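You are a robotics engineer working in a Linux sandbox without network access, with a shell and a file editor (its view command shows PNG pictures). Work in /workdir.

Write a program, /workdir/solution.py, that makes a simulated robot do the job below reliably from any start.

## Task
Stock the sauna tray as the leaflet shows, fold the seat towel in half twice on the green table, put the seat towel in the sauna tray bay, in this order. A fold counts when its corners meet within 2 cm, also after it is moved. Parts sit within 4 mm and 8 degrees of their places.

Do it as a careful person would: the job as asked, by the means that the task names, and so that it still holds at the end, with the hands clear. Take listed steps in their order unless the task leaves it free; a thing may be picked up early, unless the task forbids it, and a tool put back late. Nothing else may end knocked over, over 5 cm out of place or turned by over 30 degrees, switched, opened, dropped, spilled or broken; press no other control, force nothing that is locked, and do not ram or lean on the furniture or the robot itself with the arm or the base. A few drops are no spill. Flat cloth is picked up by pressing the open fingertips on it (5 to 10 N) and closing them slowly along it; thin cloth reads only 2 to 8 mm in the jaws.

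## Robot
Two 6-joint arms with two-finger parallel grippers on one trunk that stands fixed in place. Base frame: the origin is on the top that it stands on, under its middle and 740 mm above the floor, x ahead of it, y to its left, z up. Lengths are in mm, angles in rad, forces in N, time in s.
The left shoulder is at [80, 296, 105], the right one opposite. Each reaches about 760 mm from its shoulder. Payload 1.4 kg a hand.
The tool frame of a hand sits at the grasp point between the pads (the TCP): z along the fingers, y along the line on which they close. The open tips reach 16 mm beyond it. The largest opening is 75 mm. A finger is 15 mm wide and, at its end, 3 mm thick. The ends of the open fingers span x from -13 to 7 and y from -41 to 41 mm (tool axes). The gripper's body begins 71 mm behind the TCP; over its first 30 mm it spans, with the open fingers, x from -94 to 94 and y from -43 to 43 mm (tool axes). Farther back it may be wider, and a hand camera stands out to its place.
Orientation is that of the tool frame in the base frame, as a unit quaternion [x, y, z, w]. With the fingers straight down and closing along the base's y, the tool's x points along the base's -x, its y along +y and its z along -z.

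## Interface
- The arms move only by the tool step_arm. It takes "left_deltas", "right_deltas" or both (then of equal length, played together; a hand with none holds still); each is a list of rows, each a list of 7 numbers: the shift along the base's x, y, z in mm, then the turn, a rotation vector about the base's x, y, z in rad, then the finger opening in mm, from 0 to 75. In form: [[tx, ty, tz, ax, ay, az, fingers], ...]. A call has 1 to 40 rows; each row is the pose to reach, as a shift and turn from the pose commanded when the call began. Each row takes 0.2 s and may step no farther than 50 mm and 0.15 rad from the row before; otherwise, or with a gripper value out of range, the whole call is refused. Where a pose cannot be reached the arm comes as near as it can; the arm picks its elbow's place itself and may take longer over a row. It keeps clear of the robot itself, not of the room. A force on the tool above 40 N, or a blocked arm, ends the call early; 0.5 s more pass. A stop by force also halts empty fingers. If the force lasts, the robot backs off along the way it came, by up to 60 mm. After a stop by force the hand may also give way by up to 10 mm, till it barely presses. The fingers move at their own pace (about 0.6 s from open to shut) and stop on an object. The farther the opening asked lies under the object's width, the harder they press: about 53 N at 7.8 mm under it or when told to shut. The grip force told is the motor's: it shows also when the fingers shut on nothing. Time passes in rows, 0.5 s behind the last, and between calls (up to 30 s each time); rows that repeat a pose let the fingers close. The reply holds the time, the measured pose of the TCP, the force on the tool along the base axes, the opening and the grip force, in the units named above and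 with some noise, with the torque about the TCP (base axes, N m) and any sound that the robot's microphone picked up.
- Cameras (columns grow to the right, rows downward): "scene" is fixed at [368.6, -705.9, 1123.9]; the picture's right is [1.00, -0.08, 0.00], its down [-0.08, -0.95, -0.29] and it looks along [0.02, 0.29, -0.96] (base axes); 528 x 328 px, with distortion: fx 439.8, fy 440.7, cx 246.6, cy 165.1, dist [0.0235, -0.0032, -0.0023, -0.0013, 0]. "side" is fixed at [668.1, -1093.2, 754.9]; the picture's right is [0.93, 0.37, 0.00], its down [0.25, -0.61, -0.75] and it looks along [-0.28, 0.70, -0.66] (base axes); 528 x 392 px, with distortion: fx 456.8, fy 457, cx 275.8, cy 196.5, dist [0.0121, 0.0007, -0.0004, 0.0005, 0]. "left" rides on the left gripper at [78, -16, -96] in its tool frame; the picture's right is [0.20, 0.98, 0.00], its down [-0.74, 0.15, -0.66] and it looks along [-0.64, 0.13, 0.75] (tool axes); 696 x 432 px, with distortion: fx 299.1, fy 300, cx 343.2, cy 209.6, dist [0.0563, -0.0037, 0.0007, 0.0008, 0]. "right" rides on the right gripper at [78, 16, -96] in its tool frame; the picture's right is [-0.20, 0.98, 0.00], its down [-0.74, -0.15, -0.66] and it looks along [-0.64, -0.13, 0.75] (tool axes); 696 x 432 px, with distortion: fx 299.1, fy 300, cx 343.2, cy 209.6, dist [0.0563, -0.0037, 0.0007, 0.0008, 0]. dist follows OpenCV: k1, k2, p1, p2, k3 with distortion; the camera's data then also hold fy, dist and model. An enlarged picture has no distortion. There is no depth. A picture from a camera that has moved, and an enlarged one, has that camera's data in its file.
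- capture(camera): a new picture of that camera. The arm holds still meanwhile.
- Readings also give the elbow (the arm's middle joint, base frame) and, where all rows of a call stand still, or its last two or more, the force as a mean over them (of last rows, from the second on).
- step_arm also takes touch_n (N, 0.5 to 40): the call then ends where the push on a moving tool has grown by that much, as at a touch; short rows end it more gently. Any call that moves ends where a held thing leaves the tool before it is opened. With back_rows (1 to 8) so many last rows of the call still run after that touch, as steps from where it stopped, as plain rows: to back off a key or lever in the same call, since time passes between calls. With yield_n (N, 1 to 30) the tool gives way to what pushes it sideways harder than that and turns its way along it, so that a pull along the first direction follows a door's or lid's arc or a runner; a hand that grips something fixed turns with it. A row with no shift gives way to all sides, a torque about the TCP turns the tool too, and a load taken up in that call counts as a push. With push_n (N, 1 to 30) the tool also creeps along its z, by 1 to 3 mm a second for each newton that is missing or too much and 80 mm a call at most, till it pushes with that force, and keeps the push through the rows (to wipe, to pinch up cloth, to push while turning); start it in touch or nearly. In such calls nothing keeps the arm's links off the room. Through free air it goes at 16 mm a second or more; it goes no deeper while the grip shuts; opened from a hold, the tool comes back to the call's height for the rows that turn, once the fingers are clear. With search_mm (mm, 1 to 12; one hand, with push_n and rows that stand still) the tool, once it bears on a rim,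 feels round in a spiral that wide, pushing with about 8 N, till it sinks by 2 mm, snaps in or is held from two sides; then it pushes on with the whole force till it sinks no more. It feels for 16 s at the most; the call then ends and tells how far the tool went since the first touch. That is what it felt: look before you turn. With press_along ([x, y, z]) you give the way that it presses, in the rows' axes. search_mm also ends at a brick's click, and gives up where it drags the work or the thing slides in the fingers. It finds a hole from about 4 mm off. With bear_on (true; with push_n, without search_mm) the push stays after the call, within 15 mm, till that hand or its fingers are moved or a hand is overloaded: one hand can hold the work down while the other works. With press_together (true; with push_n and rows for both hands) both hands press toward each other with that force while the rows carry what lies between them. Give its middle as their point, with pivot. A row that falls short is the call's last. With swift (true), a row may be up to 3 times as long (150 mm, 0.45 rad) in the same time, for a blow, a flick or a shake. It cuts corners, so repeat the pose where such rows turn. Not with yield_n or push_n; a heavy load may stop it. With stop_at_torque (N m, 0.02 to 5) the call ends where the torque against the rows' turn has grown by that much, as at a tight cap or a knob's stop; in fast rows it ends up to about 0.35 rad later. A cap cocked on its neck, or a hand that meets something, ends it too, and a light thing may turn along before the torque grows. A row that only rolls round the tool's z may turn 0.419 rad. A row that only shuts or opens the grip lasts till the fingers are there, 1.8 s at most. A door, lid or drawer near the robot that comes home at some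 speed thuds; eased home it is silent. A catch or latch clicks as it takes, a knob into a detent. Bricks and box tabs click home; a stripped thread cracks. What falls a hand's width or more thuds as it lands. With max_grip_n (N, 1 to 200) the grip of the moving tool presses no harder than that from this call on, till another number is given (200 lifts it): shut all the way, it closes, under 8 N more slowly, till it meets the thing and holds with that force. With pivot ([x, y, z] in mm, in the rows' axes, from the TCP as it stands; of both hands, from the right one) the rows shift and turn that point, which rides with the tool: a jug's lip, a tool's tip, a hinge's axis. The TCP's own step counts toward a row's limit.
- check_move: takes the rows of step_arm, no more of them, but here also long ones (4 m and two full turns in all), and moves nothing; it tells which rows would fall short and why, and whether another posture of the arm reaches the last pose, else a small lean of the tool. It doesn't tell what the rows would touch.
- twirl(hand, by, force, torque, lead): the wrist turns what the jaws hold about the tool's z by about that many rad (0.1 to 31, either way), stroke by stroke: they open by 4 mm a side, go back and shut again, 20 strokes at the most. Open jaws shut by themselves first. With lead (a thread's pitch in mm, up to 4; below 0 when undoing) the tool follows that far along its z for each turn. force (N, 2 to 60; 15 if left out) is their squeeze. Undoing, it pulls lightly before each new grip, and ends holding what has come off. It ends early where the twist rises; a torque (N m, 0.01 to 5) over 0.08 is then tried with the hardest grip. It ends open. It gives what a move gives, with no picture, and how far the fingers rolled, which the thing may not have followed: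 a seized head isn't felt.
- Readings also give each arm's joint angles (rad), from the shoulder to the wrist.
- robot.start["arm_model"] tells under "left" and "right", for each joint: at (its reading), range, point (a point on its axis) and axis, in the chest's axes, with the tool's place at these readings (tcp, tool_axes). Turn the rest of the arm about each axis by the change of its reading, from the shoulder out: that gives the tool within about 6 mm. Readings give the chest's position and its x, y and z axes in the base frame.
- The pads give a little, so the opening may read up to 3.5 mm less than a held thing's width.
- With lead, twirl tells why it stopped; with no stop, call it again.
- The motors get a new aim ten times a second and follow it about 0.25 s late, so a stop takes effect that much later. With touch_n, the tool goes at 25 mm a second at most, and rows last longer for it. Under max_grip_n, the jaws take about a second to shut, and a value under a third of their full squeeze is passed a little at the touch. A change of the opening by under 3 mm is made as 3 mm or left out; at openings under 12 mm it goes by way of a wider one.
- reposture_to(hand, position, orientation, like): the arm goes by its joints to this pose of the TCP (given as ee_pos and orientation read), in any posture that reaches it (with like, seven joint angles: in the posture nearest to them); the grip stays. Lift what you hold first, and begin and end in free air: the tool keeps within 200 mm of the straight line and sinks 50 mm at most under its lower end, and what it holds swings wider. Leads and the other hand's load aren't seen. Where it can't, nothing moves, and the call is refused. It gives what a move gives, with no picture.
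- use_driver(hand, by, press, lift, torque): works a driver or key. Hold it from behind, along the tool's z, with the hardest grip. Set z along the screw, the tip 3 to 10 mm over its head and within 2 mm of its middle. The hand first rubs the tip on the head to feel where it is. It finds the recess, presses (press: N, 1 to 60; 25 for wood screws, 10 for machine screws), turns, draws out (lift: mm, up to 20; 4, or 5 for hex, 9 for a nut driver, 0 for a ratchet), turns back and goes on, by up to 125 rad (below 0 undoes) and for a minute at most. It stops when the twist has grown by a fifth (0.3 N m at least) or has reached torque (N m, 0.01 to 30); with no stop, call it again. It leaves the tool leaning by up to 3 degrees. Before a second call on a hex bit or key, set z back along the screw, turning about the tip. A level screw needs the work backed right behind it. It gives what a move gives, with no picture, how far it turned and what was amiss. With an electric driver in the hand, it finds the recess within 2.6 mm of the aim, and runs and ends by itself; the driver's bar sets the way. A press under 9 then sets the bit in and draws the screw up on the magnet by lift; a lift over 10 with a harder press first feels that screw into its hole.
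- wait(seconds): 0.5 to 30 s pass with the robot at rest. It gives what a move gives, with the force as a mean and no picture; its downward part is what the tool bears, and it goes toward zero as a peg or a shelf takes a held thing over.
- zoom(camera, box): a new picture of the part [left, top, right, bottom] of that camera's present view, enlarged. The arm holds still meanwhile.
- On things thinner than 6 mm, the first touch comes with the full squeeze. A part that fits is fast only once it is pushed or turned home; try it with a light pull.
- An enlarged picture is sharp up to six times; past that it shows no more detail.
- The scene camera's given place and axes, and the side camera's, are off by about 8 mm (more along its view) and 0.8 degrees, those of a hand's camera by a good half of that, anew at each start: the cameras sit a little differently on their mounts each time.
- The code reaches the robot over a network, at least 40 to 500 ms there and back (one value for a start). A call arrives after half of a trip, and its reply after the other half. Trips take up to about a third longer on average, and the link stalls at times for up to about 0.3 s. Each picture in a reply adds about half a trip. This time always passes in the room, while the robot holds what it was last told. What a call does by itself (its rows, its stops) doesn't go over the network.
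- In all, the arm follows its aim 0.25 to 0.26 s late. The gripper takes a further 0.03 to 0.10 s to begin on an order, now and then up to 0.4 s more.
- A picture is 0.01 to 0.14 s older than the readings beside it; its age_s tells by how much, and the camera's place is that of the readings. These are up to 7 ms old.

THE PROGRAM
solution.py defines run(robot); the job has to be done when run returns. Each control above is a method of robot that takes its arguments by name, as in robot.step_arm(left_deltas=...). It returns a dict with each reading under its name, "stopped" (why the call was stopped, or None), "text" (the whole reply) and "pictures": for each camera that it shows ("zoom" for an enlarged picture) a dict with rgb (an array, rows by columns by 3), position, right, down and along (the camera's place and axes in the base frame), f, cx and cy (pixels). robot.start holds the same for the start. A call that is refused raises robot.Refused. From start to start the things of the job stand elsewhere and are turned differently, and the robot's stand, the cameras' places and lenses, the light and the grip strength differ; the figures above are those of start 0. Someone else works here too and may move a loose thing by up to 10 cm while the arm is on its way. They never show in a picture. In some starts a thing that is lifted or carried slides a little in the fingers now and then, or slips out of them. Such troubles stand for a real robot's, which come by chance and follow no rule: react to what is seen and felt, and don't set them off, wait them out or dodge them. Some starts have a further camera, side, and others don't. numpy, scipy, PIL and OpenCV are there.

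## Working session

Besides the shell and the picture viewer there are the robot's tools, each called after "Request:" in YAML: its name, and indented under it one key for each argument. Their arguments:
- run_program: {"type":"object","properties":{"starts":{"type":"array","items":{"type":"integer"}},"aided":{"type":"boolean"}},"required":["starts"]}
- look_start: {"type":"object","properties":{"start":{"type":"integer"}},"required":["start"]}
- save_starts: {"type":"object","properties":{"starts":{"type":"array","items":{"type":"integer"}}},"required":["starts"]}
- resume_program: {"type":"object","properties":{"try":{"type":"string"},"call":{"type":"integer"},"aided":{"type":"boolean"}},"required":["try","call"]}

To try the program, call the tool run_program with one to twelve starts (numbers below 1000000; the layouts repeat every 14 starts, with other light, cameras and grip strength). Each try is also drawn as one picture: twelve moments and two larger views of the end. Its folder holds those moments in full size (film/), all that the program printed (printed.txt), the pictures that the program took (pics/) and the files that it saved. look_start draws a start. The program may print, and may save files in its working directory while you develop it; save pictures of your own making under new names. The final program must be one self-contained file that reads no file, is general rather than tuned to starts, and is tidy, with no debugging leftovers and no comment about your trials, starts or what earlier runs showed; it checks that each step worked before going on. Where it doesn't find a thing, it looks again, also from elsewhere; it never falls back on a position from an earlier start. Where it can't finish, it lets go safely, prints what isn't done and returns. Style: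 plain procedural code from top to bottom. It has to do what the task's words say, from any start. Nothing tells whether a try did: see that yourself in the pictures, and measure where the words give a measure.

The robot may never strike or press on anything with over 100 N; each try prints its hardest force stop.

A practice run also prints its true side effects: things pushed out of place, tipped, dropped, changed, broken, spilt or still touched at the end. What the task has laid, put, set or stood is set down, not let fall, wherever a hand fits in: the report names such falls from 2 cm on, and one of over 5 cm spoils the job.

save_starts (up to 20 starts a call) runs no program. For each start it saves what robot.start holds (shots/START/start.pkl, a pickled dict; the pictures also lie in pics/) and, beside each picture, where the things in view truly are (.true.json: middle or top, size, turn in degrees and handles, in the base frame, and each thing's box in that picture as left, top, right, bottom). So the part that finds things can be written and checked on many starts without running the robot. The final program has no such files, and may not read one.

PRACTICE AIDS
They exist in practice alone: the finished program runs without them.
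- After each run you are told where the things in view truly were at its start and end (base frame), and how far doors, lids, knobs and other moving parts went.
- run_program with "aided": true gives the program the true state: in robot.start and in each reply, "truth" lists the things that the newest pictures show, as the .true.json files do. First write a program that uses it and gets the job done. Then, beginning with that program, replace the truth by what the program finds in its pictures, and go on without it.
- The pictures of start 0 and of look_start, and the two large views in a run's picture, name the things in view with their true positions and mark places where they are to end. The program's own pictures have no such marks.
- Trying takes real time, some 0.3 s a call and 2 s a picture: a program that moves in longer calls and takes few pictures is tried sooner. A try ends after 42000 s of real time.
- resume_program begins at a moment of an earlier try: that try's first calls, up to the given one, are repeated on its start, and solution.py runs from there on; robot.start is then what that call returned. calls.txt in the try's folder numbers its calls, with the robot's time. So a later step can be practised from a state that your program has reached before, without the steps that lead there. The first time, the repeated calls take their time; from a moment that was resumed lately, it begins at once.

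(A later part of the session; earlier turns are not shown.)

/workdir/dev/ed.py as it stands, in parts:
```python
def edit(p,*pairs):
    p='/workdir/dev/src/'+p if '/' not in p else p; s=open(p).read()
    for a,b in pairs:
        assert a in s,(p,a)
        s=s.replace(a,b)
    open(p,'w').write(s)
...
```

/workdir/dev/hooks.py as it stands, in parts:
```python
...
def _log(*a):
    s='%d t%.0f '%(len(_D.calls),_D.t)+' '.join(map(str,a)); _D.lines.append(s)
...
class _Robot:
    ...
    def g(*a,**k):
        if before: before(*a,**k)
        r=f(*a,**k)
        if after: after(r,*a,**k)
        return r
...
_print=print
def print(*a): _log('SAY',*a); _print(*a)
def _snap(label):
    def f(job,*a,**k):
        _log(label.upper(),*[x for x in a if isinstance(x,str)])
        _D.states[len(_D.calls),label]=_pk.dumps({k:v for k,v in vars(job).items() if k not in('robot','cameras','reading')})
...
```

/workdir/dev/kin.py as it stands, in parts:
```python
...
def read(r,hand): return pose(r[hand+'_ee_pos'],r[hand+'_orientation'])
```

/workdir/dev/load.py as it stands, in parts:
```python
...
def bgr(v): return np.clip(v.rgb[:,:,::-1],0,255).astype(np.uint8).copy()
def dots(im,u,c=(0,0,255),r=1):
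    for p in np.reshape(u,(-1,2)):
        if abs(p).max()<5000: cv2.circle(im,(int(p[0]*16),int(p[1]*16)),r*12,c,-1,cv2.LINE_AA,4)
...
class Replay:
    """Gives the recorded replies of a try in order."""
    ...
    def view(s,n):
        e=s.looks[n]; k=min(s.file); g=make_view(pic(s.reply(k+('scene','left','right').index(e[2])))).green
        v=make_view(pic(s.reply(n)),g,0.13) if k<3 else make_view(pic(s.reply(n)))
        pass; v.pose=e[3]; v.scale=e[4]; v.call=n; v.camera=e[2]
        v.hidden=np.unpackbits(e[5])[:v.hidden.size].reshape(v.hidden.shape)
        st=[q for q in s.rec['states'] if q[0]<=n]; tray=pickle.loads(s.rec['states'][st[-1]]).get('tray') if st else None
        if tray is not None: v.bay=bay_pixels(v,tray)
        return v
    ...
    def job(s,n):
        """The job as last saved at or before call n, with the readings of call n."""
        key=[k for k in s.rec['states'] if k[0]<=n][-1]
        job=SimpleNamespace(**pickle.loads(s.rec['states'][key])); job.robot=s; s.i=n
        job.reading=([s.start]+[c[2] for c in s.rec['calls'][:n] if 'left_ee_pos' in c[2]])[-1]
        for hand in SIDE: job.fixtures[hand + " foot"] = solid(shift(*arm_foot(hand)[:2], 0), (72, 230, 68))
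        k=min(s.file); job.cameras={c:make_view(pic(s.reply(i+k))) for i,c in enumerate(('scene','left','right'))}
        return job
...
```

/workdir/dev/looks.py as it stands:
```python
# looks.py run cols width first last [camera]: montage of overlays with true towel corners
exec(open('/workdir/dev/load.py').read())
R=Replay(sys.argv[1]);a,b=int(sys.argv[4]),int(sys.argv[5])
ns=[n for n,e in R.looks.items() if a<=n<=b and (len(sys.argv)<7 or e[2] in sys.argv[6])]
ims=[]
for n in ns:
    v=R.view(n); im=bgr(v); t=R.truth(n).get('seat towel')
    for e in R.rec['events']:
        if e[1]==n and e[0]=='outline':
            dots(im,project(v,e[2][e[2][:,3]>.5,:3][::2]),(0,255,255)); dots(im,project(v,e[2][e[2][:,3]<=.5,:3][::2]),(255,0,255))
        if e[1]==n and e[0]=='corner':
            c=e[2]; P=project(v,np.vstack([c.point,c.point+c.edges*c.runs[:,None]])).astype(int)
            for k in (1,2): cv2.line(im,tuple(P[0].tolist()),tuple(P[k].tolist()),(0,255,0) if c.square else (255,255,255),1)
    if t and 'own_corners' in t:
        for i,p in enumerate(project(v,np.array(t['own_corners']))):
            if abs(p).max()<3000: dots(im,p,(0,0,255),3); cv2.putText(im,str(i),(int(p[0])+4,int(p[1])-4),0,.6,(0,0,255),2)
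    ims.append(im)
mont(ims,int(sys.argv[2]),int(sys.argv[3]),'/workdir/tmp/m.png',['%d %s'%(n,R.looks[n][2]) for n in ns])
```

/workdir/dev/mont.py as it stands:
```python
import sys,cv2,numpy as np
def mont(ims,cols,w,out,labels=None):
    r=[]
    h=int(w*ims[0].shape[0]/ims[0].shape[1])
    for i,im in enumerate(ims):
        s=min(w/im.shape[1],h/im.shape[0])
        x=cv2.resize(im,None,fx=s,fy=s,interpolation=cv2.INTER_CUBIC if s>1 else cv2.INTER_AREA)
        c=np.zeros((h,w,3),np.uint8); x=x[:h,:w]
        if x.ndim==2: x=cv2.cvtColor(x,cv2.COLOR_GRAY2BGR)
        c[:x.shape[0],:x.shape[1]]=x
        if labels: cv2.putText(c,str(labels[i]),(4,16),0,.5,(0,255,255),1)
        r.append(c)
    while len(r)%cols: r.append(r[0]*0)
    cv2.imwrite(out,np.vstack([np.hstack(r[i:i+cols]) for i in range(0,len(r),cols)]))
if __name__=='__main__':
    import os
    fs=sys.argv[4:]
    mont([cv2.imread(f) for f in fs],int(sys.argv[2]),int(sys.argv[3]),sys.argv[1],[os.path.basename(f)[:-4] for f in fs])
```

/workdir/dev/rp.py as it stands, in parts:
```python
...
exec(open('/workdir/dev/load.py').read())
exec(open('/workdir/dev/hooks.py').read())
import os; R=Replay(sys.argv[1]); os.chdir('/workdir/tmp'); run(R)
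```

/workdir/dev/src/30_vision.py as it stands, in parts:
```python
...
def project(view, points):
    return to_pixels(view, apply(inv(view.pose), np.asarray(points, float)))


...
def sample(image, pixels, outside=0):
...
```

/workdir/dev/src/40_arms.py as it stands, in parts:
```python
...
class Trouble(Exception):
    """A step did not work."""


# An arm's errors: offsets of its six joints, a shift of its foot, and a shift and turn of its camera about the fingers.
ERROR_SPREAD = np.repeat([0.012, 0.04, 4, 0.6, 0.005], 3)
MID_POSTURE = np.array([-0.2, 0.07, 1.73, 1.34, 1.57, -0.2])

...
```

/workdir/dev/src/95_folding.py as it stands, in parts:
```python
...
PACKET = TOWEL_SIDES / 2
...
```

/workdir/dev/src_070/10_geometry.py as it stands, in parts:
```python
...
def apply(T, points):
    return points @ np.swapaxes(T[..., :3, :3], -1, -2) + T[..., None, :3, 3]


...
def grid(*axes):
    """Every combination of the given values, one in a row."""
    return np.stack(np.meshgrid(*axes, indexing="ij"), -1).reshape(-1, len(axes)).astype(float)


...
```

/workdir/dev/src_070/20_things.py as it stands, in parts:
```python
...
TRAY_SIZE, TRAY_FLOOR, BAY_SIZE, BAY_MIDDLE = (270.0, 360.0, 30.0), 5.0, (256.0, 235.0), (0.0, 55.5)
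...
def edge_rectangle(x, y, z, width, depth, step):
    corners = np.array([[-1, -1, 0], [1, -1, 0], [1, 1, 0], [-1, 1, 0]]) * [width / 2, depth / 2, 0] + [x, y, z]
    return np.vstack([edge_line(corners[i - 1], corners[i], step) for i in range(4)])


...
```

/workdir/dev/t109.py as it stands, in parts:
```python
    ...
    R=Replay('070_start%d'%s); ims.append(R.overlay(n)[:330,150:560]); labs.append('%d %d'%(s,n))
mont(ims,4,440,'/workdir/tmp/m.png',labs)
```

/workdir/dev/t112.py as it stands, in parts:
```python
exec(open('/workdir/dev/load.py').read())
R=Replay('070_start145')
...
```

```bash
cd /workdir; cat dev/src/92_spreading.py dev/src/95_folding.py
```

```text
# ---------------------------------------------------------------- spreading the towel

# Where over the desk the towel hangs, the left hand's heading there, and the rolls that a hand may take on the way.
HANG_X, HANG_Z, HANG_YAW = 75, 410, -1.05
ROLLS = np.linspace(-1.9, 1.9, 13)


def desk_place(job, hand):
    return (inv(job.desk) @ tool_now(job, hand))[:3, 3]


def half_span(job):
    return norm(desk_place(job, "left") - desk_place(job, "right")) / 2


def edge_frame(tips):
    """The frame on the table midway between the left and right hand's tips; x is square to the edge, ahead of the hands."""
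    left, right = tips["left"].point, tips["right"].point
    return shift(*(left + right)[:2] / 2, 0) @ turn(2, heading(left - right) - np.pi / 2)


def corners_of(edge, frame, end):
    """For each hand, the outline's corner on its side, at the frame's near end (-1) or far end (1)."""
    return {hand: farthest(edge, frame[:3, :3] @ [end, -SIDE[hand], 0]) for hand in SIDE}


def span(tips):
    return norm(tips["left"].point - tips["right"].point)


def unlike_hem(edge, tips, first, second):
    """How unlike a short edge of the towel the outline is, from one of its tips on to another."""
    steps = [(tip.index - first.index) % len(edge) for tip in (second, *tips)]
    return min(abs(2 * steps[0] - TOWEL_SIDES[0]) / 25, 2) + 0.8 * min(sum(0 < step < steps[0] for step in steps), 2)


def hoist_costs(job, places):
    """The ways to lift the towel from each hand's place to where it hangs, in steps at which the hands may roll.

    Gives each hand's poses by step and roll, and what the best way on costs by step and both hands' rolls.
    """
    flat = {hand: complex(*apply(inv(job.desk), place[None])[0, :2]) for hand, place in places.items()}
    middle, share = np.mean(list(flat.values())) + 1e-6, np.clip(np.arange(-2, 13) / 12, 0, 1)
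    poses, own, bodies = {}, dict.fromkeys(SIDE, np.zeros((1, 1))), {hand: np.vstack(body_now(job, hand))[None, None] for hand in SIDE}
    for hand, place in places.items():
        offset = flat[hand] - middle
        way = middle + share * (HANG_X - middle) + offset * (-SIDE[hand] * 1j * min(abs(offset), 125) / offset) ** share
        points = apply(job.desk, np.c_[way.real, way.imag, np.linspace(place[2] + 35, HANG_Z, len(share))])[:, None]
        yaws = heading(points - arm_foot(hand)) + ROLLS
        poses[hand] = tool_at(points, yaws, 0)
        room, bodies[hand] = own_clearance(job, hand, within_reach(job, hand, poses[hand]), 5, solids_but(job))
        astray = yaws - heading(job.desk[:3, 0]) + SIDE[hand] * HANG_YAW
        own[hand] = np.maximum(12 - room, 0) ** 2 + astray ** 2 * (0.1 + 100 * (share[:, None] == 1))
    bodies = [np.broadcast_to(body, (len(share), *body.shape[1:])) for body in bodies.values()]
    between = np.array([apart(left[:, None], right) for left, right in zip(*bodies)])
    costs = own["left"][:, :, None] + own["right"][:, None] + np.maximum(ARM_GAP + 16 - between, 0) ** 2
    for step in reversed(range(len(share) - 1)):
        costs[step] += cv2.erode(costs[step + 1], None)
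    return poses, costs


def nearest_roll(poses, tool):
    return (poses[0, :, :3, 1] @ tool[:3, 1]).argmax()


def hoist(job, hands):
    """Lift the towel till it hangs from the hands, which roll on the way so as to keep apart."""
    poses, costs = hoist_costs(job, {hand: tool_now(job, hand)[:3, 3] for hand in hands})
    rolls = [[nearest_roll(poses[hand], tool_now(job, hand)) if hand in hands else 0 for hand in SIDE]]
    cells = np.argwhere(costs[0] >= 0)
    for cost in costs[1:]:
        rolls.append(cells[np.where(abs(cells - rolls[-1]).max(1) < 2, cost.ravel(), np.inf).argmin()])
    draw(job, {hand: poses[hand][np.arange(len(costs)), roll] for hand, roll in zip(SIDE, np.transpose(rolls)) if hand in hands}, 30)


def pinches_in_reach(job, hand, edge, tips):
    """For each tip at or close to which the hand has room to pinch: the tip, what it is worth, and the ways to pinch it."""
    for tip in tips:
        for aside in (0, 14, -14, 24, -24):
            with suppress(Trouble):
                spot = corner_at(edge, (tip.index + aside) % len(edge))
                plans = plan_pinches(job, hand, spot, across(spot.inward), 31)
                if plans[0].score > 0:
                    yield tip, 0.3 * tip.merit - 0.02 * abs(aside) + job.rng.uniform(0, 0.3), plans
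                    break


def best_together(job, lefts, rights):
    """The score of the best two of these pinches from which the hands can lift the towel, and the two."""
    poses, costs = hoist_costs(job, {plan.hand: plan.poses[-1, :3, 3] for plan in (lefts[0], rights[0])})
    rolls, bodies = [], []
    for hand, plans in zip(SIDE, (lefts, rights)):
        rolls.append([nearest_roll(poses[hand], plan.poses[-1]) for plan in plans])
        tools = shift(0, 0, [0, 60 * (hand == "right")]) @ [plan.poses[[-1, 0]] for plan in plans]
        bodies.append(own_clearance(job, hand, joints_for(job, hand, tools), 40, [])[1].reshape(len(plans), -1, 4))
    cost = costs[0][np.ix_(*rolls)] + 3 * np.maximum(ARM_GAP + 16 - apart(bodies[0][:, None], bodies[1]), 0) ** 2
    scores = 0.07 * np.add.outer([plan.score for plan in lefts], [plan.score for plan in rights]) - cost / 200
    i, j = np.unravel_index(scores.argmax(), scores.shape)
    return scores[i, j], [lefts[i], rights[j]]


def choose_pinches(job, edge):
    """A pinch for each hand, most likely at the two ends of a short edge; or for one hand if no two can be made."""
    found, pairs = tips_of(edge), []
    options = {hand: list(pinches_in_reach(job, hand, edge, found[:8])) for hand in SIDE}
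    choices = [(merit + 0.07 * plans[0].score - 5, plans[:1]) for hand in SIDE for _, merit, plans in options[hand]]
    for (left, left_merit, lefts), (right, right_merit, rights) in product(*options.values()):
        tips = {"left": lefts[0].tip, "right": rights[0].tip}
        askew = np.arccos(edge_frame(tips)[:3, 0] @ job.desk[:3, 0])
        unlike = min(unlike_hem(edge, found, left, right), unlike_hem(edge, found, right, left))
        if span(tips) > 170 and askew < 2:
            pairs.append((left_merit + right_merit - 0.2 * askew - unlike, lefts, rights))
    for merit, lefts, rights in sorted(pairs, key=lambda pair: -pair[0])[:8]:
        score, plans = best_together(job, lefts, rights)
        choices.append((merit + score, plans))
    if not choices:
        raise Trouble("the towel lies out of reach")
    return max(choices, key=lambda choice: choice[0])[1]


def stretch(job):
    """Part the hands till the cloth that hangs from them holds them back. Gives half their distance."""
    lags = []
    while half_span(job) < 250 and (len(lags) < 2 or lags[-1] < 7):
        wanted = half_span(job) + 14
        sweep(job, both_hands([(HANG_X, wanted, HANG_Z, HANG_YAW, 0)]), 8)
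        lags.append(wanted - half_span(job))
    sweep(job, both_hands([(HANG_X, half_span(job) - sum(lags[-2:]) - 6, HANG_Z, HANG_YAW, 0)]))
    return half_span(job)


def lay_out(job, hands):
    """Let the towel hang from the hands, and draw it away from the robot so that its lower part trails on the table.

    The length for which there is no room goes into a pleat, and the held edge comes to lie flat beyond that.
    If it is longer than a short edge, it is laid aside, so that the towel's right edge can be taken next.
    """
    hoist(job, hands)
    half = min(stretch(job), 175) if len(hands) == 2 else 0
    stops = [(HANG_X, 385, 0), (190, 335, 0), (275, 285, 0), (285, 200, 0.1), (220, 90, 0.2), (235, 50, 0.3), (290, 34, 0.3)]
    ways = both_hands([(x, half, z, HANG_YAW, tilt) for x, z, tilt in stops])
    if 2 * half > TOWEL_SIDES[0]:
        ways["left"][3:, :2] = [(240, 200), (170, 220), (140, 225), (130, 230)]
        ways["right"][3:, :2] = [(275, -90), (255, 20), (250, 45), (250, 60)]
    sweep(job, {hand: ways[hand] for hand in hands})
    let_down(job, {hand: job.desk[:3, :3] @ [-1, SIDE[hand], 0] for hand in hands})


def free_hands(job, lifted=45):
    """Lay out what the hands have lifted of the towel so high, with one hand if both can't; let go, and park the arms."""
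    hands = sorted((hand for hand in SIDE if tool_now(job, hand)[2, 3] > lifted), key=lambda hand: gap(job, hand))
    for count in (2, 1, 0, 0):
        hands = [hand for hand in hands if holds_cloth(job, hand)][:count]
        for step, hand in product((release, park), SIDE):
            job.arms[hand].sheets = 1
            if hand not in hands:
                with suppress(Trouble):
                    step(job, hand)
        if hands:
            with suppress(Trouble):
                lay_out(job, hands)


def spread(job):
    """Lay the towel out till a short edge lies straight, with both its corners flat, towards the robot. Gives the corners."""
    for attempt in range(7):
        for edge in islice(towel_outlines(job), 2):
            corners = corners_of(edge, job.desk, -1)
            hem = inv(job.desk) @ edge_frame(corners)
            if (attempt and all(corner.square and corner.runs.min() > 50 for corner in corners.values())
                    and abs(span(corners) - TOWEL_SIDES[0]) < 18 and hem[0, 0] > 0.9 and hem[0, 3] < 160):
                return corners
        try:
            plans = choose_pinches(job, edge)
            for plan in plans:
                take_tip(job, plan.hand, plan.tip, plan.yaw)
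            lay_out(job, [plan.hand for plan in plans])
        except Trouble as trouble:
            print(f"Trying again: {trouble}.")
            free_hands(job, 0)
    raise Trouble("the towel would not lie flat")


# ---------------------------------------------------------------- folding the towel

MIRROR_X, MIRROR_Y = np.diag([-1.0, 1, 1, 1]), np.diag([1.0, -1, 1, 1])
PACKET = TOWEL_SIDES / 2
# Round the second fold, the inner layer gains twice this on the outer one; the first fold shares that out to both its ends.
GAIN = 11.0


def take_edge(job, corners, yaws):
    """Pinch a corner with each hand in turn, at headings that are given in the edge's frame, and better the corners by the closer looks.

    On a short edge the left hand leans back to make room. Gives the edge's frame and the grips in it.
    """
    ahead = heading(edge_frame(corners)[:3, 0])
    plans = {"left": take_tip(job, "left", corners["left"], ahead + yaws["left"])}
    if span(corners) < 250:
        draw(job, {"left": [shift(0, 0, 5) @ turning("left", plans["left"].grip, 0.1, 0.33)]}, 10)
    plans["right"] = take_tip(job, "right", corners["right"], ahead + yaws["right"], corners["right"].layers)
    corners.update({hand: plan.tip for hand, plan in plans.items()})
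    frame = edge_frame(corners)
    return frame, widened({hand: inv(frame) @ plan.grip for hand, plan in plans.items()}, 4)


def widened(grips, more):
    return {hand: shift(0, -SIDE[hand] * more / 2, 0) @ grip for hand, grip in grips.items()}


def move_edge(job, grips, frames, step=22):
    draw(job, {hand: frames @ grip for hand, grip in grips.items()}, step)


def sight_corners(job, frame, end, corners, layers):
    """Better the corners at an end of the frame by what each hand's own camera sees."""
    for hand in SIDE:
        corner = corners_of(towel_outline(job, [look(job, hand)], layers), frame, end)[hand]
        if corner.square:
            corners[hand] = corner


def close_fold(job, grips, frame, end, rest):
    """Bring the edge in the fingers to a height over the frame, which lies at the towel's near end (-1) or far end (1)."""
    move_edge(job, grips, frame @ shift([-30 * end, 0], 0, [rest + 30, rest + 13]), 10)
    move_edge(job, grips, frame @ shift([0], 0, [rest]), 5)


def turning(hand, grip, share, tilt):
    """The grip turned a share of the way to facing the other hand, and tipped by tilt or more, both about the fingertips."""
    tips, tilt = grip @ shift(0, 0, TIP_LENGTH), np.maximum(tilt + np.arcsin(grip[2, 0]), 0)
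    yaw = share * (SIDE[hand] * np.pi / 2 - heading(-grip[:3, 0]))
    return shift(*tips[:3, 3]) @ turn(2, yaw) @ shift(*-tips[:3, 3]) @ tips @ turn(1, -tilt) @ shift(0, 0, -TIP_LENGTH)


def first_fold(job, corners):
    """Hang the towel by its short edge, lay its lower half across the bench, and bring the edge back over it."""
    picked, grips = take_edge(job, corners, {"left": -2.5, "right": -1.4})
    grips["left"] = turning("left", grips["left"], 0, 0.2)
    start, lower = job.bench @ shift(PACKET[0], 0, 0) @ turn(2, np.pi / 2), {}
    move_edge(job, grips, picked @ shift([20, 40, 30], 0, [90, 220, 400]))
    move_edge(job, grips, blend(picked @ shift(30, 0, 400), start @ shift(-110, -40, 400), 3)[1:], 16)
    move_edge(job, grips, start @ shift([-80, 40, 210], [-35, 0, 0], [360, 335, 190]), 16)
    sight_corners(job, start, -1, lower, 1)
    move_edge(job, grips, start @ shift([60], 0, [80]), 16)
    sight_corners(job, start, -1, lower, 1)
    if len(lower) < 2 or abs(span(lower) - TOWEL_SIDES[0]) > 22:
        raise Trouble("the towel's lower corners do not lie flat")
    grips = widened(grips, np.clip(span(lower) - span(corners), -16, 6))
    close_fold(job, grips, edge_frame(lower) @ shift(1.5, -GAIN, 0) @ turn(2, -0.02), -1, 3 * TOWEL_THICKNESS)
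    let_down(job, {hand: start[:3, :3] @ [1, SIDE[hand], 0] for hand in SIDE})


def swayed(grip, angle):
    return grip @ shift(0, 0, TIP_LENGTH) @ turn(0, angle) @ shift(0, 0, -TIP_LENGTH)


def stroke_out(job, hand, outward):
    """Open the fingers outward, and stroke the packet's upturned edge flat with the inner one."""
    tool, lengths = tool_now(job, hand), np.linspace(5, 75, 14)
    drops = np.interp(lengths, [22, 35], [0, 3.8 * TOWEL_THICKNESS - (tool @ shift(0, 0, TIP_LENGTH))[2, 3]])
    poses = shift(*np.outer(outward[:2], lengths), drops) @ tool
    play(job, {hand: within_reach(job, hand, poses)}, {hand: np.minimum(4 + 2 * lengths, 44)})
    glide(job, {hand: [shift(0, 0, 50) @ poses[-1]]}, 14)


def second_fold(job, near, far):
    """Turn the near half of the strip over onto the far half; the hands turn with the corners, to their own mirror image.

    The right hand's fingers close along the strip, so that its two layers go round the fold without slack.
    That hand lets go last, over the lower corner as its own camera then sees it.
    """
    picked, grips = take_edge(job, near, {"left": -2.45, "right": np.pi / 2})
    corner = far["right"]
    beside = turn(2, heading(corner.point - near["right"].point)) @ shift(1, span(near) / 2 + 7, 0)
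    end, arc = shift(*corner.point[:2], 0) @ beside, np.array([[0.28, 0.66, 1], [0, 0, 0], [0.24, 0.62, 0.77]])
    turned = {"left": turning("left", grips["left"], np.array([0.1, 0.6, 1]), np.array([0.35, 0.55, 0.6])),
              "right": swayed(grips["right"], [-0.1, -0.25, -0.25])}
    rising = {hand: shift(*arc * (PACKET[0] - grip[0, 3])) @ turned[hand] for hand, grip in grips.items()}
    draw(job, {hand: [*picked @ poses, end @ MIRROR_X @ poses[1] @ MIRROR_Y] for hand, poses in rising.items()}, 16)
    grips = {"left": turning("left", grips["left"], 0, 0.38), "right": turned["right"][-1]}
    grips = {hand: MIRROR_X @ grip @ MIRROR_Y for hand, grip in grips.items()}
    move_edge(job, grips, end @ shift([-55, -28], 0, [68, 48]), 14)
    corner = nearby_tip(job, "right", corner, 2)
    move_edge(job, grips, shift(*corner.point[:2], [34, 23]) @ beside, 6)
    let_down(job, {"left": end[:3, :3] @ [-1, -1, 0]})
    corner = nearby_tip(job, "right", corner, 2)
    settle(job, "right", shift(*corner.point[:2], 23) @ beside @ grips["right"], 1.5, 2)
    stroke_out(job, "right", end[:3, 0])


def inspect_fold(job):
    """The near and far corners of the folded towel, if they make a rectangle of the right size."""
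    for edge in towel_outlines(job, 2 * job.folds):
        near, far = corners_of(edge, job.bench, -1), corners_of(edge, job.bench, 1)
        sides = np.array([[norm(far[hand].point - near[hand].point) for hand in SIDE], [span(near), span(far)]])
        if abs(sides.T - TOWEL_SIDES / [job.folds, 2]).max() < 24:
            return near, far
    job.folds = 0
    raise Trouble("the fold is not even")


def fold_towel(job):
    """Make the folds that the towel still lacks. Gives the corner at which its own corners meet."""
    if job.folds == 0:
        first_fold(job, spread(job))
        job.folds = 1
    if job.folds == 1:
        second_fold(job, *inspect_fold(job))
        job.folds = 2
    return inspect_fold(job)[1]["right"]


def check_bay(job):
    """See that the towel covers as much of the bay as it should when folded, and leaves the walls free."""
    view = look(job, "scene", around(TRAY, job.tray, 40))
    cloth = np.float32(view.colour[..., 1] - view.colour[..., 0] > -0.42)
    floor = grid(*np.outer(BAY_SIZE, np.linspace(-0.49, 0.49, 40)), [20]) + [*BAY_MIDDLE, 0]
    rim = edge_rectangle(*BAY_MIDDLE, TRAY_SIZE[2], *np.add(BAY_SIZE, 4), 5)[:, :3]
    covered = sample(cloth, project(view, apply(job.tray, floor))).mean()
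    overhung = sample(cv2.erode(cloth, np.ones((7, 7))), project(view, apply(job.tray, rim[rim[:, 1] > -50]))).mean()
    if abs(covered - PACKET.prod() / np.prod(BAY_SIZE)) > 0.13 or overhung > 0.15:
        raise Trouble("the towel does not lie squarely in the bay")


def stow(job, corner):
    """Scoop up the corner where the folded towel's layers end, and draw it over the bay's wall to its opposite corner."""
    check_tray(job)
    plan = take_tip(job, "right", corner, heading(corner.inward) - 0.75 * np.pi, 4)
    picked = shift(*plan.tip.point[:2], 0) @ turn(2, heading(plan.tip.inward) - 0.75 * np.pi)
    place = job.tray @ shift(*BAY_MIDDLE + PACKET * [0.5, -0.5] - [14, 2], TRAY_FLOOR)
    grip = inv(picked) @ plan.grip
    move_edge(job, {"right": grip}, picked @ shift([0], -10, 30), 8)
    grip = tool_at((grip @ shift(0, 0, TIP_LENGTH))[:3, 3] * [1, 1, 0], heading(-grip[:3, 0]), 0.3) @ shift(0, 0, -TIP_LENGTH)
    move_edge(job, {"right": grip}, np.array([picked @ shift(40, -40, 110), *place @ shift([-150, -50], [160, 48], [130, 70])]), 14)
    move_edge(job, {"right": grip}, place @ shift([0], 0, 4 * TOWEL_THICKNESS), 8)
    let_down(job, {"right": place[:3, 1]})
    park(job, "right")
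    check_bay(job)
```

```bash
cd /workdir; grep -E "STACK bay|SAY" runs/070_start151/log.txt runs/070_start153/log.txt runs/07[1-6]*/log.txt runs/06[3-9]*/log.txt | grep -E "bay" | cut -c1-200
```

```text
runs/070_start151/log.txt:452 t879 STACK bay -6 -0 9 | 15 6 12 | -7 -0 15 | -2 -6 34 max 23
runs/070_start151/log.txt:453 t879 SAY Trying again: the towel does not lie squarely in the bay.
runs/070_start151/log.txt:456 t879 SAY Stopped because the towel is not to be seen. Not done: the towel is not laid in the bay.
runs/070_start153/log.txt:481 t887 STACK bay -4 -1 9 | 4 0 15 | 8 5 23 | -8 -5 26 max 18
runs/070_start153/log.txt:482 t887 SAY The tray is stocked, and the folded towel lies in its bay.
runs/065_start112/log.txt:695 t1261 SAY Stopped because the left arm fell short of its goal. Not done: the towel is not folded twice; the towel is not laid in the bay.
runs/065_start116/log.txt:1371 t2584 SAY Stopped because the towel would not lie flat. Not done: the towel is not folded twice; the towel is not laid in the bay.
runs/065_start117/log.txt:937 t778 SAY Stopped because the nail brush is not to be seen. Not done: the nail brush is not stocked; the soap is not stocked; the sand timer is not stocked; the tar bottle
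runs/065_start118/log.txt:419 t702 SAY Stopped because the towel is not to be seen. Not done: the towel is not folded twice; the towel is not laid in the bay.
runs/065_start120/log.txt:1006 t610 SAY Stopped because the hand has no way to take the pumice stone. Not done: the pumice stone is not stocked; the nail brush is not stocked; the soap is not stocked;
runs/065_start121/log.txt:389 t647 SAY Stopped because the left arm fell short of its goal. Not done: the towel is not folded twice; the towel is not laid in the bay.
runs/065_start122/log.txt:470 t842 STACK bay 3 -0 9 | 1 -4 13 | 1 8 15 | -4 -4 30 max 13
runs/065_start122/log.txt:471 t842 SAY The tray is stocked, and the folded towel lies in its bay.
runs/065_start123/log.txt:428 t794 STACK bay 0 5 9 | -1 7 15 | 7 -6 16 | -6 -5 29 max 15
runs/065_start123/log.txt:429 t794 SAY The tray is stocked, and the folded towel lies in its bay.
runs/066_start132/log.txt:885 t1649 SAY Stopped because the arms would meet. Not done: the towel is not folded twice; the towel is not laid in the bay.
runs/066_start133/log.txt:883 t1965 SAY Stopped because the towel would not lie flat. Not done: the towel is not folded twice; the towel is not laid in the bay.
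runs/066_start134/log.txt:1229 t2746 STACK bay 0 4 9 | -7 4 15 | 8 -5 17 | -2 -2 28 max 17
runs/066_start134/log.txt:1230 t2746 SAY The tray is stocked, and the folded towel lies in its bay.
runs/066_start135/log.txt:1011 t1916 SAY Stopped because the towel would not lie flat. Not done: the towel is not folded twice; the towel is not laid in the bay.
runs/066_start136/log.txt:783 t1662 STACK bay -5 3 9 | 7 -14 12 | -4 5 15 | 2 6 28 max 22
runs/066_start136/log.txt:784 t1662 SAY The tray is stocked, and the folded towel lies in its bay.
runs/066_start137/log.txt:782 t1640 SAY Stopped because the arms would meet. Not done: the towel is not folded twice; the towel is not laid in the bay.
runs/066_start138/log.txt:1073 t2042 SAY Stopped because the towel would not lie flat. Not done: the towel is not folded twice; the towel is not laid in the bay.
runs/066_start139/log.txt:1021 t2129 SAY Stopped because the towel's lower corners do not lie flat. Not done: the towel is not folded twice; the towel is not laid in the bay.
runs/066_start140/log.txt:567 t1029 STACK bay 2 12 9 | 4 -13 9 | -0 13 15 | -6 -13 26 max 26
runs/066_start140/log.txt:568 t1029 SAY The tray is stocked, and the folded towel lies in its bay.
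runs/066_start141/log.txt:829 t1470 SAY Stopped because the arms would meet. Not done: the towel is not folded twice; the towel is not laid in the bay.
runs/066_start142/log.txt:1044 t1983 SAY Stopped because the left arm fell short of its goal. Not done: the towel is not folded twice; the towel is not laid in the bay.
```

```bash
cd /workdir; cat > dev/t113.py <<'EOF'
exec(open('/workdir/dev/load.py').read())
import re
ims=[];labs=[]
for f in sorted(glob.glob('/workdir/runs/0[6-9]*/log.txt')):
    name=f.split('/')[-2]
    if name<'063': continue
    for l in open(f):
        if 'STACK bay' in l:
            n=int(l.split()[0])+1; R=Replay(name)
            try: view=R.view(n); job=R.job(n)
            except Exception as e: print(name,e); continue
            cloth = np.float32(view.colour[..., 1] - view.colour[..., 0] > -0.42)
            floor = grid(*np.outer(BAY_SIZE, np.linspace(-0.49, 0.49, 40)), [20]) + [*BAY_MIDDLE, 0]
            rim = edge_rectangle(*BAY_MIDDLE, TRAY_SIZE[2], *np.add(BAY_SIZE, 4), 5)[:, :3]
            covered = sample(cloth, project(view, apply(job.tray, floor))).mean()
            overhung = sample(cv2.erode(cloth, np.ones((7, 7))), project(view, apply(job.tray, rim[rim[:, 1] > -50]))).mean()
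            print(name,covered,overhung,PACKET.prod() / np.prod(BAY_SIZE))
            im=bgr(view); cv2.drawContours(im,cv2.findContours(np.uint8(cloth),cv2.RETR_LIST,cv2.CHAIN_APPROX_NONE)[0],-1,(255,0,255),1); dots(im,project(view, apply(job.tray, rim)))
            ims.append(im); labs.append(name)
mont(ims[-8:],4,400,'/workdir/tmp/m.png',labs[-8:])
EOF
python dev/t113.py
```

```text
065_start122 0.61135924 0.0 0.5429271941489362
065_start123 0.62616885 0.0 0.5429271941489362
066_start134 0.65403384 0.0 0.5429271941489362
066_start136 0.6552008 0.0 0.5429271941489362
066_start140 0.5954315 0.0 0.5429271941489362
070_start146 0.6723541 0.0 0.5429271941489362
070_start147 0.62351745 0.0 0.5429271941489362
070_start149 0.55684876 0.0 0.5429271941489362
070_start151 0.6830896 0.0 0.5429271941489362
070_start153 0.57975584 0.0 0.5429271941489362
```

View /workdir/tmp/m.png

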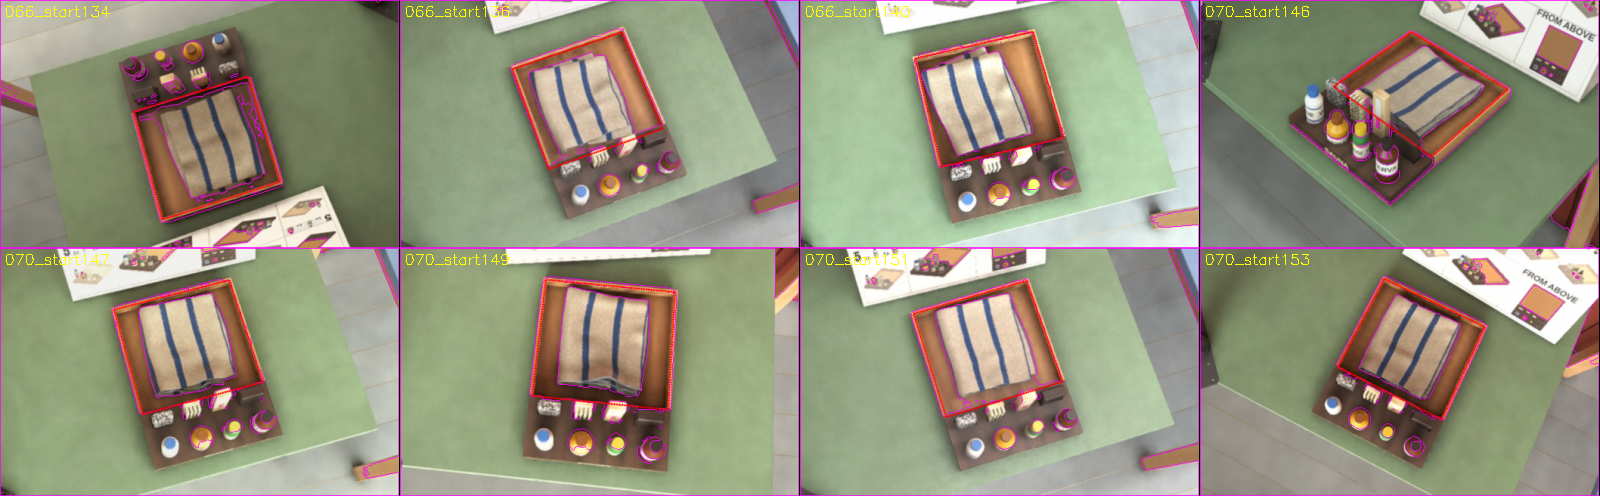

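```bash
cd /workdir/dev && python - <<'EOF'
from ed import *
edit('95_folding.py',('if abs(covered - PACKET.prod() / np.prod(BAY_SIZE)) > 0.13 or overhung > 0.15:','if not 0.8 < covered * np.prod(BAY_SIZE) / PACKET.prod() < 1.5 or overhung > 0.15:'))
edit('40_arms.py',('''    """A step did not work."""

''','''    """A step did not work."""


# A step also fails when a picture or a plan leaves nothing to reckon with.
SETBACKS = (Trouble, ValueError, LookupError, cv2.error)
'''))
edit('80_stocking.py',('        except Trouble as trouble:\n            troubles','        except SETBACKS as trouble:\n            troubles'))
edit('99_run.py',('except Trouble as','except SETBACKS as'),('suppress(Trouble)','suppress(*SETBACKS)'))
edit('/workdir/dev/hooks.py',("def print(*a): _log('SAY',*a); _print(*a)","""def print(*a):
    _log('SAY',*a); _print(*a); e=__import__('sys').exc_info()[1]
    if e is not None and not isinstance(e,Trouble): _log('CRASH',' < '.join(l.strip().replace('File "solution.py", line ','') for l in _tb.format_exc().split('\\n')[::-1] if l and (', line' in l or l[0]!=' ') and ' in g' not in l))"""))
EOF
cd /workdir; sed -n 1,14p dev/src/40_arms.py; sed -n '/PLACE_FRAMES/,$p' runs/070_start152/log.txt | grep -E "SAY|CHOSE|STRETCH|PINCHED|outline s[0-9]* [0-9]|FOLD|SIDES|SPREAD" | cut -c1-150 | head -90
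```

```text
# ---------------------------------------------------------------- the real arms and their cameras

class Trouble(Exception):
    """A step did not work."""


# A step also fails when a picture or a plan leaves nothing to reckon with.
SETBACKS = (Trouble, ValueError, LookupError, cv2.error)

# An arm's errors: offsets of its six joints, a shift of its foot, and a shift and turn of its camera about the fingers.
ERROR_SPREAD = np.repeat([0.012, 0.04, 4, 0.6, 0.005], 3)
MID_POSTURE = np.array([-0.2, 0.07, 1.73, 1.34, 1.57, -0.2])
396 t717 FOLD_TOWEL
396 t717 SPREAD
398 t717  outline s398 410 TRUE 210 -152 3 | 114 -163 6 | 216 -281 4 | 318 -46 3 open 0.28
403 t732 CHOSE {'left': '315 -45', 'right': '218 -284'}
412 t750 PINCHED left 0.0 4.0 1.5 2.7 yaw -179 lean 9
425 t770 PINCHED left 6.5 4.3 1.8 2.0 yaw -179 lean 9
435 t787 PINCHED right 2.7 -3.6 -0.3 0.8 yaw -28 lean 9
439 t800 STRETCH
447 t816 STRETCH 318
457 t839  outline s457 511 TRUE 448 100 3 | 299 -133 3 | 489 -187 21 | 363 110 16 open 0.34
462 t858 CHOSE {'left': '328 102', 'right': '303 -135'}
474 t878 PINCHED left 4.6 -4.0 2.9 5.5 yaw -102 lean 9
486 t900 PINCHED right 3.0 -1.0 1.7 -0.0 yaw -61 lean 9
490 t912 STRETCH
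501 t934 STRETCH 426
511 t956  outline s511 469 TRUE 420 20 13 | 391 5 33 | 381 -3 3 | 253 135 3 open 0.35
516 t976 CHOSE {'left': '227 160', 'right': '329 -114'}
525 t993 PINCHED left 4.2 -0.6 2.4 1.5 yaw -103 lean 9
537 t1016 PINCHED right 3.4 -3.8 -1.4 7.3 yaw -6 lean 9
540 t1025 STRETCH
547 t1038 STRETCH 353
557 t1061  outline s557 485 TRUE 277 -78 3 | 437 -49 14 | 347 -31 3 | 271 147 3 open 0.34
562 t1078 CHOSE {'left': '219 180', 'right': '281 -82'}
573 t1097 PINCHED left 2.7 0.4 2.3 1.5 yaw -90 lean 9
584 t1118 PINCHED right 2.7 -0.3 2.0 0.9 yaw -32 lean 9
587 t1128 STRETCH
590 t1134 STRETCH 251
600 t1157  outline s600 463 TRUE 480 -184 32 | 463 -177 3 | 322 10 7 | 356 96 3 open 0.33
605 t1175 CHOSE {'left': '329 13', 'right': '462 -229'}
615 t1193 PINCHED left 2.7 0.0 2.1 -1.7 yaw -68 lean 9
629 t1217 PINCHED right 3.4 -1.7 -2.7 0.7 yaw 2 lean 9
632 t1226 STRETCH
643 t1246 STRETCH 485
653 t1270  outline s653 459 TRUE 377 -94 33 | 489 -79 3 | 236 155 20 | 419 19 3 open 0.3
658 t1287 CHOSE {'left': '292 52', 'right': '495 -82'}
668 t1304 PINCHED left 3.4 -3.4 -0.2 1.0 yaw -38 lean 9
682 t1330 PINCHED right 3.8 9.5 2.6 3.1 yaw 17 lean 35
683 t1330 SAY Trying again: no room for the right arm to move the towel.
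696 t1365  outline s696 331 TRUE 345 -124 12 | 469 -44 19 | 398 -64 16 | 425 -42 3 open 0.2
701 t1383 CHOSE {'left': '457 33', 'right': '350 -112'}
711 t1402 PINCHED left 3.4 1.6 3.2 2.3 yaw -8 lean 11
723 t1424 PINCHED right 2.7 -1.1 1.1 0.1 yaw -35 lean 9
727 t1436 STRETCH
739 t1461 STRETCH 399
744 t1472 SAY Trying again: the towel would not lie flat.
747 t1484 FOLD_TOWEL
747 t1484 SPREAD
749 t1484  outline s749 512 TRUE 391 15 36 | 440 -169 3 | 408 -10 9 | 265 165 3 open 0.35
754 t1501 CHOSE {'left': '482 83', 'right': '481 -173'}
765 t1520 PINCHED left 4.2 3.9 2.6 -2.1 yaw -67 lean 11
775 t1539 PINCHED right 3.0 1.6 -2.4 1.4 yaw 26 lean 11
778 t1549 STRETCH
782 t1557 STRETCH 269
```

```bash
cd /workdir; cat dev/lk.py; python dev/lk.py 070_start152 4 400 398 457 511 557 600 653 696 749
```

```text
# lk.py run cols width n n n: chosen looks with outlines
import sys; want=list(map(int,sys.argv[4:])); sys.argv=sys.argv[:4]+['0','9999']
exec(open('/workdir/dev/looks.py').read().replace("ims=[]\n","ns=[n for n in ns if n in want]; ims=[]\n"))
```

View /workdir/tmp/m.png

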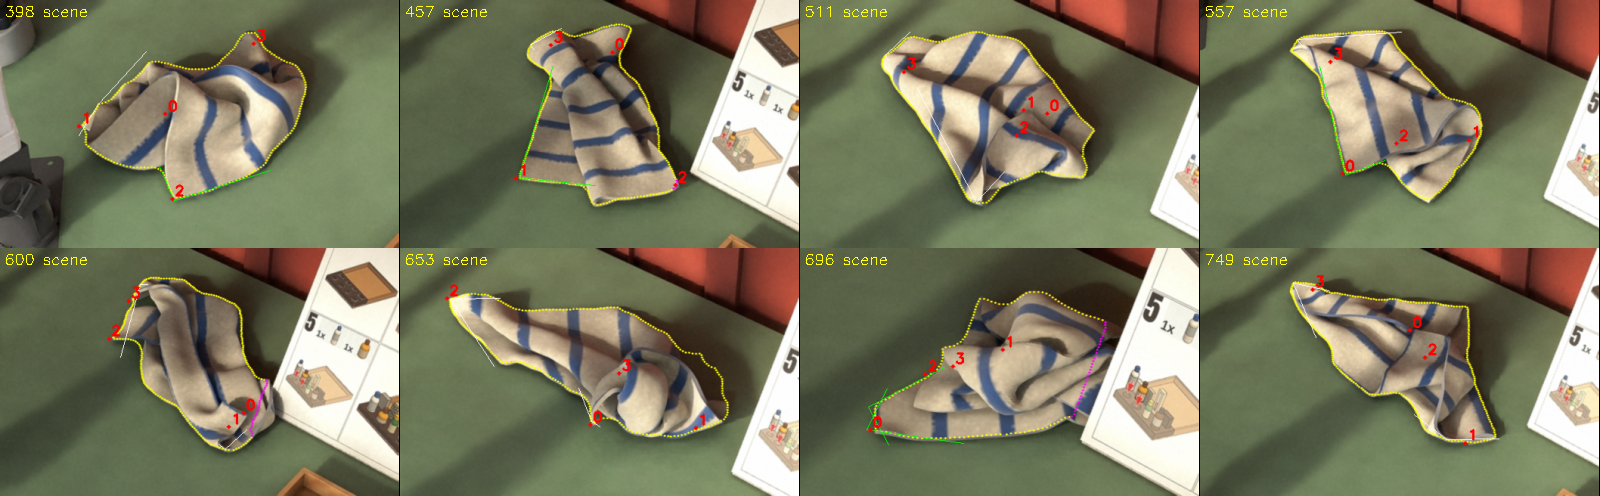

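```bash
cd /workdir; cat > dev/spr.py <<'EOF'
# spr.py first-run: one line per try with the towel's story
import glob,sys,re
rows=[]
for f in sorted(glob.glob('/workdir/runs/*/log.txt')):
    name=f.split('/')[-2]
    if name[:3]<sys.argv[1] or (len(sys.argv)>2 and name[:3]>sys.argv[2]): continue
    s=[];g=[]
    for l in open(f):
        w=l.split()
        if len(w)<3: continue
        if w[2]=='PINCHED': g.append(w[3][0]+w[4])
        if w[2]=='STRETCH' and len(w)>3: s.append('%s(%s)'%(w[3],' '.join(g))); g=[]
        if w[2] in('FIRST_FOLD','SECOND_FOLD','STOW'): s.append({'FIRST_FOLD':'F1','SECOND_FOLD':'F2','STOW':'ST'}[w[2]]); g=[]
        if w[2]=='STACK' and w[3]!='fold1': s.append('='+w[-1])
        if w[2]=='SAY' and (s or g): s.append('['+' '.join(w[5:])[-22:]+']'); g=[]
    if s: rows.append((int(name.split('start')[1])%14,name,' '.join(s)[:330]))
for r in sorted(rows): print(*r)
EOF
python dev/spr.py 065 070
```

```text
0 065_start112 [the arms would meet.] [the arms would meet.] [the arms would meet.] [the arms would meet.] [the arms would meet.] [the arms would meet.] [the arms would meet.] [el would not lie flat.] [the arms would meet.] [ell short of its goal.] [ell short of its goal.] [s not laid in the bay.]
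0 066_start140 311(l3.7 r4.0) 296(l2.5 r3.1) F1 F2 =30 ST [ed out of the fingers.] =29 ST =26 [towel lies in its bay.]
1 066_start141 304(l2.9 r2.6) F1 [the arms would meet.] 282() 295(l2.6 r2.6) F1 [the arms would meet.] 285() 279(l3.1 r2.4) F1 [the arms would meet.] 283() 278(l3.1 r2.6) 279(l2.4 r3.7) 272(l3.5 r2.6) F1 292(l2.4 r2.6) [s not laid in the bay.]
2 066_start142 309(l2.9 r2.7) F1 [the arms would meet.] 287() 315(l0.0 l4.6 r3.4) 392(l2.2 r0.0 r0.1 r2.2) 378(l3.6 r3.9) 313(l4.8 r3.9) 386(l2.5 r5.7) 292(l2.5 r2.4) 398(l2.5 r3.4) [el would not lie flat.] 366(l2.2 r2.7) 280(l2.4 r4.2) 301(l2.8 r4.1) 298(l2.5 r2.9) F1 F2 [ell short of its goal.] F2 [s not laid in the bay.]
4 065_start116 315(l2.7 r4.3) F1 F2 [the fold is not even.] [ell short of its goal.] 166() [o longer where it was.] [om to pinch the towel.] [the arms would meet.] [o longer where it was.] 357(l3.5 r2.7) 349(l3.1 r3.9) [el would not lie flat.] 352(l2.7 r3.1) 496(l3.1 r4.3) [arm to move the towel.] [wel is not to be seen.] [t reach along its wa
6 065_start118 326(l3.4 r3.2) [wel is not to be seen.] [wel is not to be seen.] [wel is not to be seen.] [s not laid in the bay.]
6 066_start132 316(l3.4 r2.4) F1 [the arms would meet.] 293() 292(l3.0 r2.6) F1 [the arms would meet.] 290() 288(l3.0 r2.4) F1 [the arms would meet.] 293() 506(l2.8 r0.0 r2.8) 419(l2.6 r7.6) 487(l2.4 r0.0 r2.4) 290(l3.8 r3.6) F1 293(l2.4 r2.8) [s not laid in the bay.]
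6 070_start146 313(l2.8 r2.6) F1 F2 =27 ST =21 [towel lies in its bay.]
7 066_start133 313(l2.5 r2.5) F1 [the arms would meet.] 291() 295(l2.5 r2.5) F1 [the arms would meet.] 291() 296(l2.9 r2.5) F1 [the arms would meet.] 291() [o longer where it was.] 337(l2.5 r2.5) [ed out of the fingers.] 316(l4.3 r4.0) 375(l3.6 r1.8) 419(l4.7 r2.5) 417(l2.5 r2.5) [s not laid in the bay.]
7 070_start147 310(l2.3 r2.6) F1 F2 =52 ST =51 [towel lies in its bay.]
8 066_start134 310(l2.9 r2.5) F1 [the arms would meet.] 291() 291(l2.9 r2.7) 298(l2.5 r2.9) F1 F2 [the fold is not even.] 245(l4.6 r0.0 r2.3) 268(l4.0 r2.9) 295(l3.4 r4.2) 338(l4.2 r4.8) 298(l6.9 r3.8) 284(l2.7 r4.2) 504(l2.5 r4.2) [el would not lie flat.] 312(l2.5 r3.4) F1 F2 =19 ST =17 [towel lies in its bay.]
9 065_start121 [ell short of its goal.] [the arms would meet.] [ell short of its goal.] [ell short of its goal.] [ell short of its goal.] [s not laid in the bay.]
9 066_start135 [o longer where it was.] 324(l2.3 r2.6) F1 [the arms would meet.] 286() 295(l2.9 r2.6) F1 [the arms would meet.] 289() 291(l3.2 r2.6) F1 [the arms would meet.] 285() 221(l3.2 r5.5) 433(l3.2 r4.3) [ell short of its goal.] 406() 510(l2.6 r3.2) 434(l2.9 r3.2) [ell short of its goal.] 392(l1.7 r4.1) 468(l4.6 r0.0 r4.1) [ell short of
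9 070_start149 [o longer where it was.] 330(l2.8 r2.6) 274(l2.6 r3.6) F1 F2 =22 ST =20 [towel lies in its bay.]
10 065_start122 311(l4.2 r2.5) F1 F2 [arm to move the towel.] F2 =17 ST =13 [towel lies in its bay.]
10 066_start136 305(l2.8 r2.8) F1 [the arms would meet.] 286() 297(l2.6 r2.6) F1 [the arms would meet.] 283() 221(l2.9 r5.0) 285(l2.6 r3.0) F1 F2 =28 ST =22 [towel lies in its bay.]
10 067_start136 =15 =56
10 068_start136 =19 =25
10 069_start136 =11
10 070_start150 307(l2.9 r2.5) F1 F2
11 065_start123 319(l4.6 r3.9) F1 F2 =15 ST =15 [towel lies in its bay.]
11 066_start137 320(l2.9 r2.9) F1 [the arms would meet.] 292() 296(l2.9 r2.6) F1 [the arms would meet.] 290() 280(l3.3 r2.6) F1 [the arms would meet.] 291() 279(l3.5 r2.6) F1 292(l2.4 r2.6) [s not laid in the bay.]
11 070_start151 313(l2.6 r2.9) F1 F2 =30 ST =23 [e squarely in the bay.] [wel is not to be seen.] [wel is not to be seen.] [s not laid in the bay.]
12 066_start138 303(l0.0 l6.8 r2.6) 266(l2.9 r2.9) 295(l2.9 r2.5) F1 [the arms would meet.] 293() 293(l2.9 r2.5) F1 [the arms would meet.] 286() 294(l2.9 r2.6) F1 [the arms would meet.] 287() 285(l2.9 r2.9) 268(l4.2 r4.3) 445(l2.2 r2.9) 330(l4.5 r8.1) 299(l4.4 r4.3) 470(l4.0 r2.7) 313(l4.4 r9.5) [s not laid in the bay.]
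12 070_start152 318(l0.0 l6.5 r2.7) 426(l4.6 r3.0) 353(l4.2 r3.4) 251(l2.7 r2.7) 485(l2.7 r3.4) [arm to move the towel.] 399(l3.4 r2.7) [el would not lie flat.] 269(l4.2 r3.0)
13 066_start139 317(l2.6 r2.7) F1 [the arms would meet.] 292() 291(l3.1 r2.6) F1 [the arms would meet.] 290() 315(l2.6 r3.7) 297(l3.1 r3.7) 287(l4.1 r4.1) 444(l3.4 r2.6) 298(l4.2 r0.0 r4.1) 316(l2.6 r7.0) 507(l3.6 r2.6) [el would not lie flat.] 343(l2.6 r4.2) 359(l4.2 r3.6) F1 391(l0.0 l0.0 l3.7 r3.2) [s not laid in the bay.]
13 070_start153 302(l2.8 r2.4) F1 F2 =15 ST =18 [towel lies in its bay.]
```

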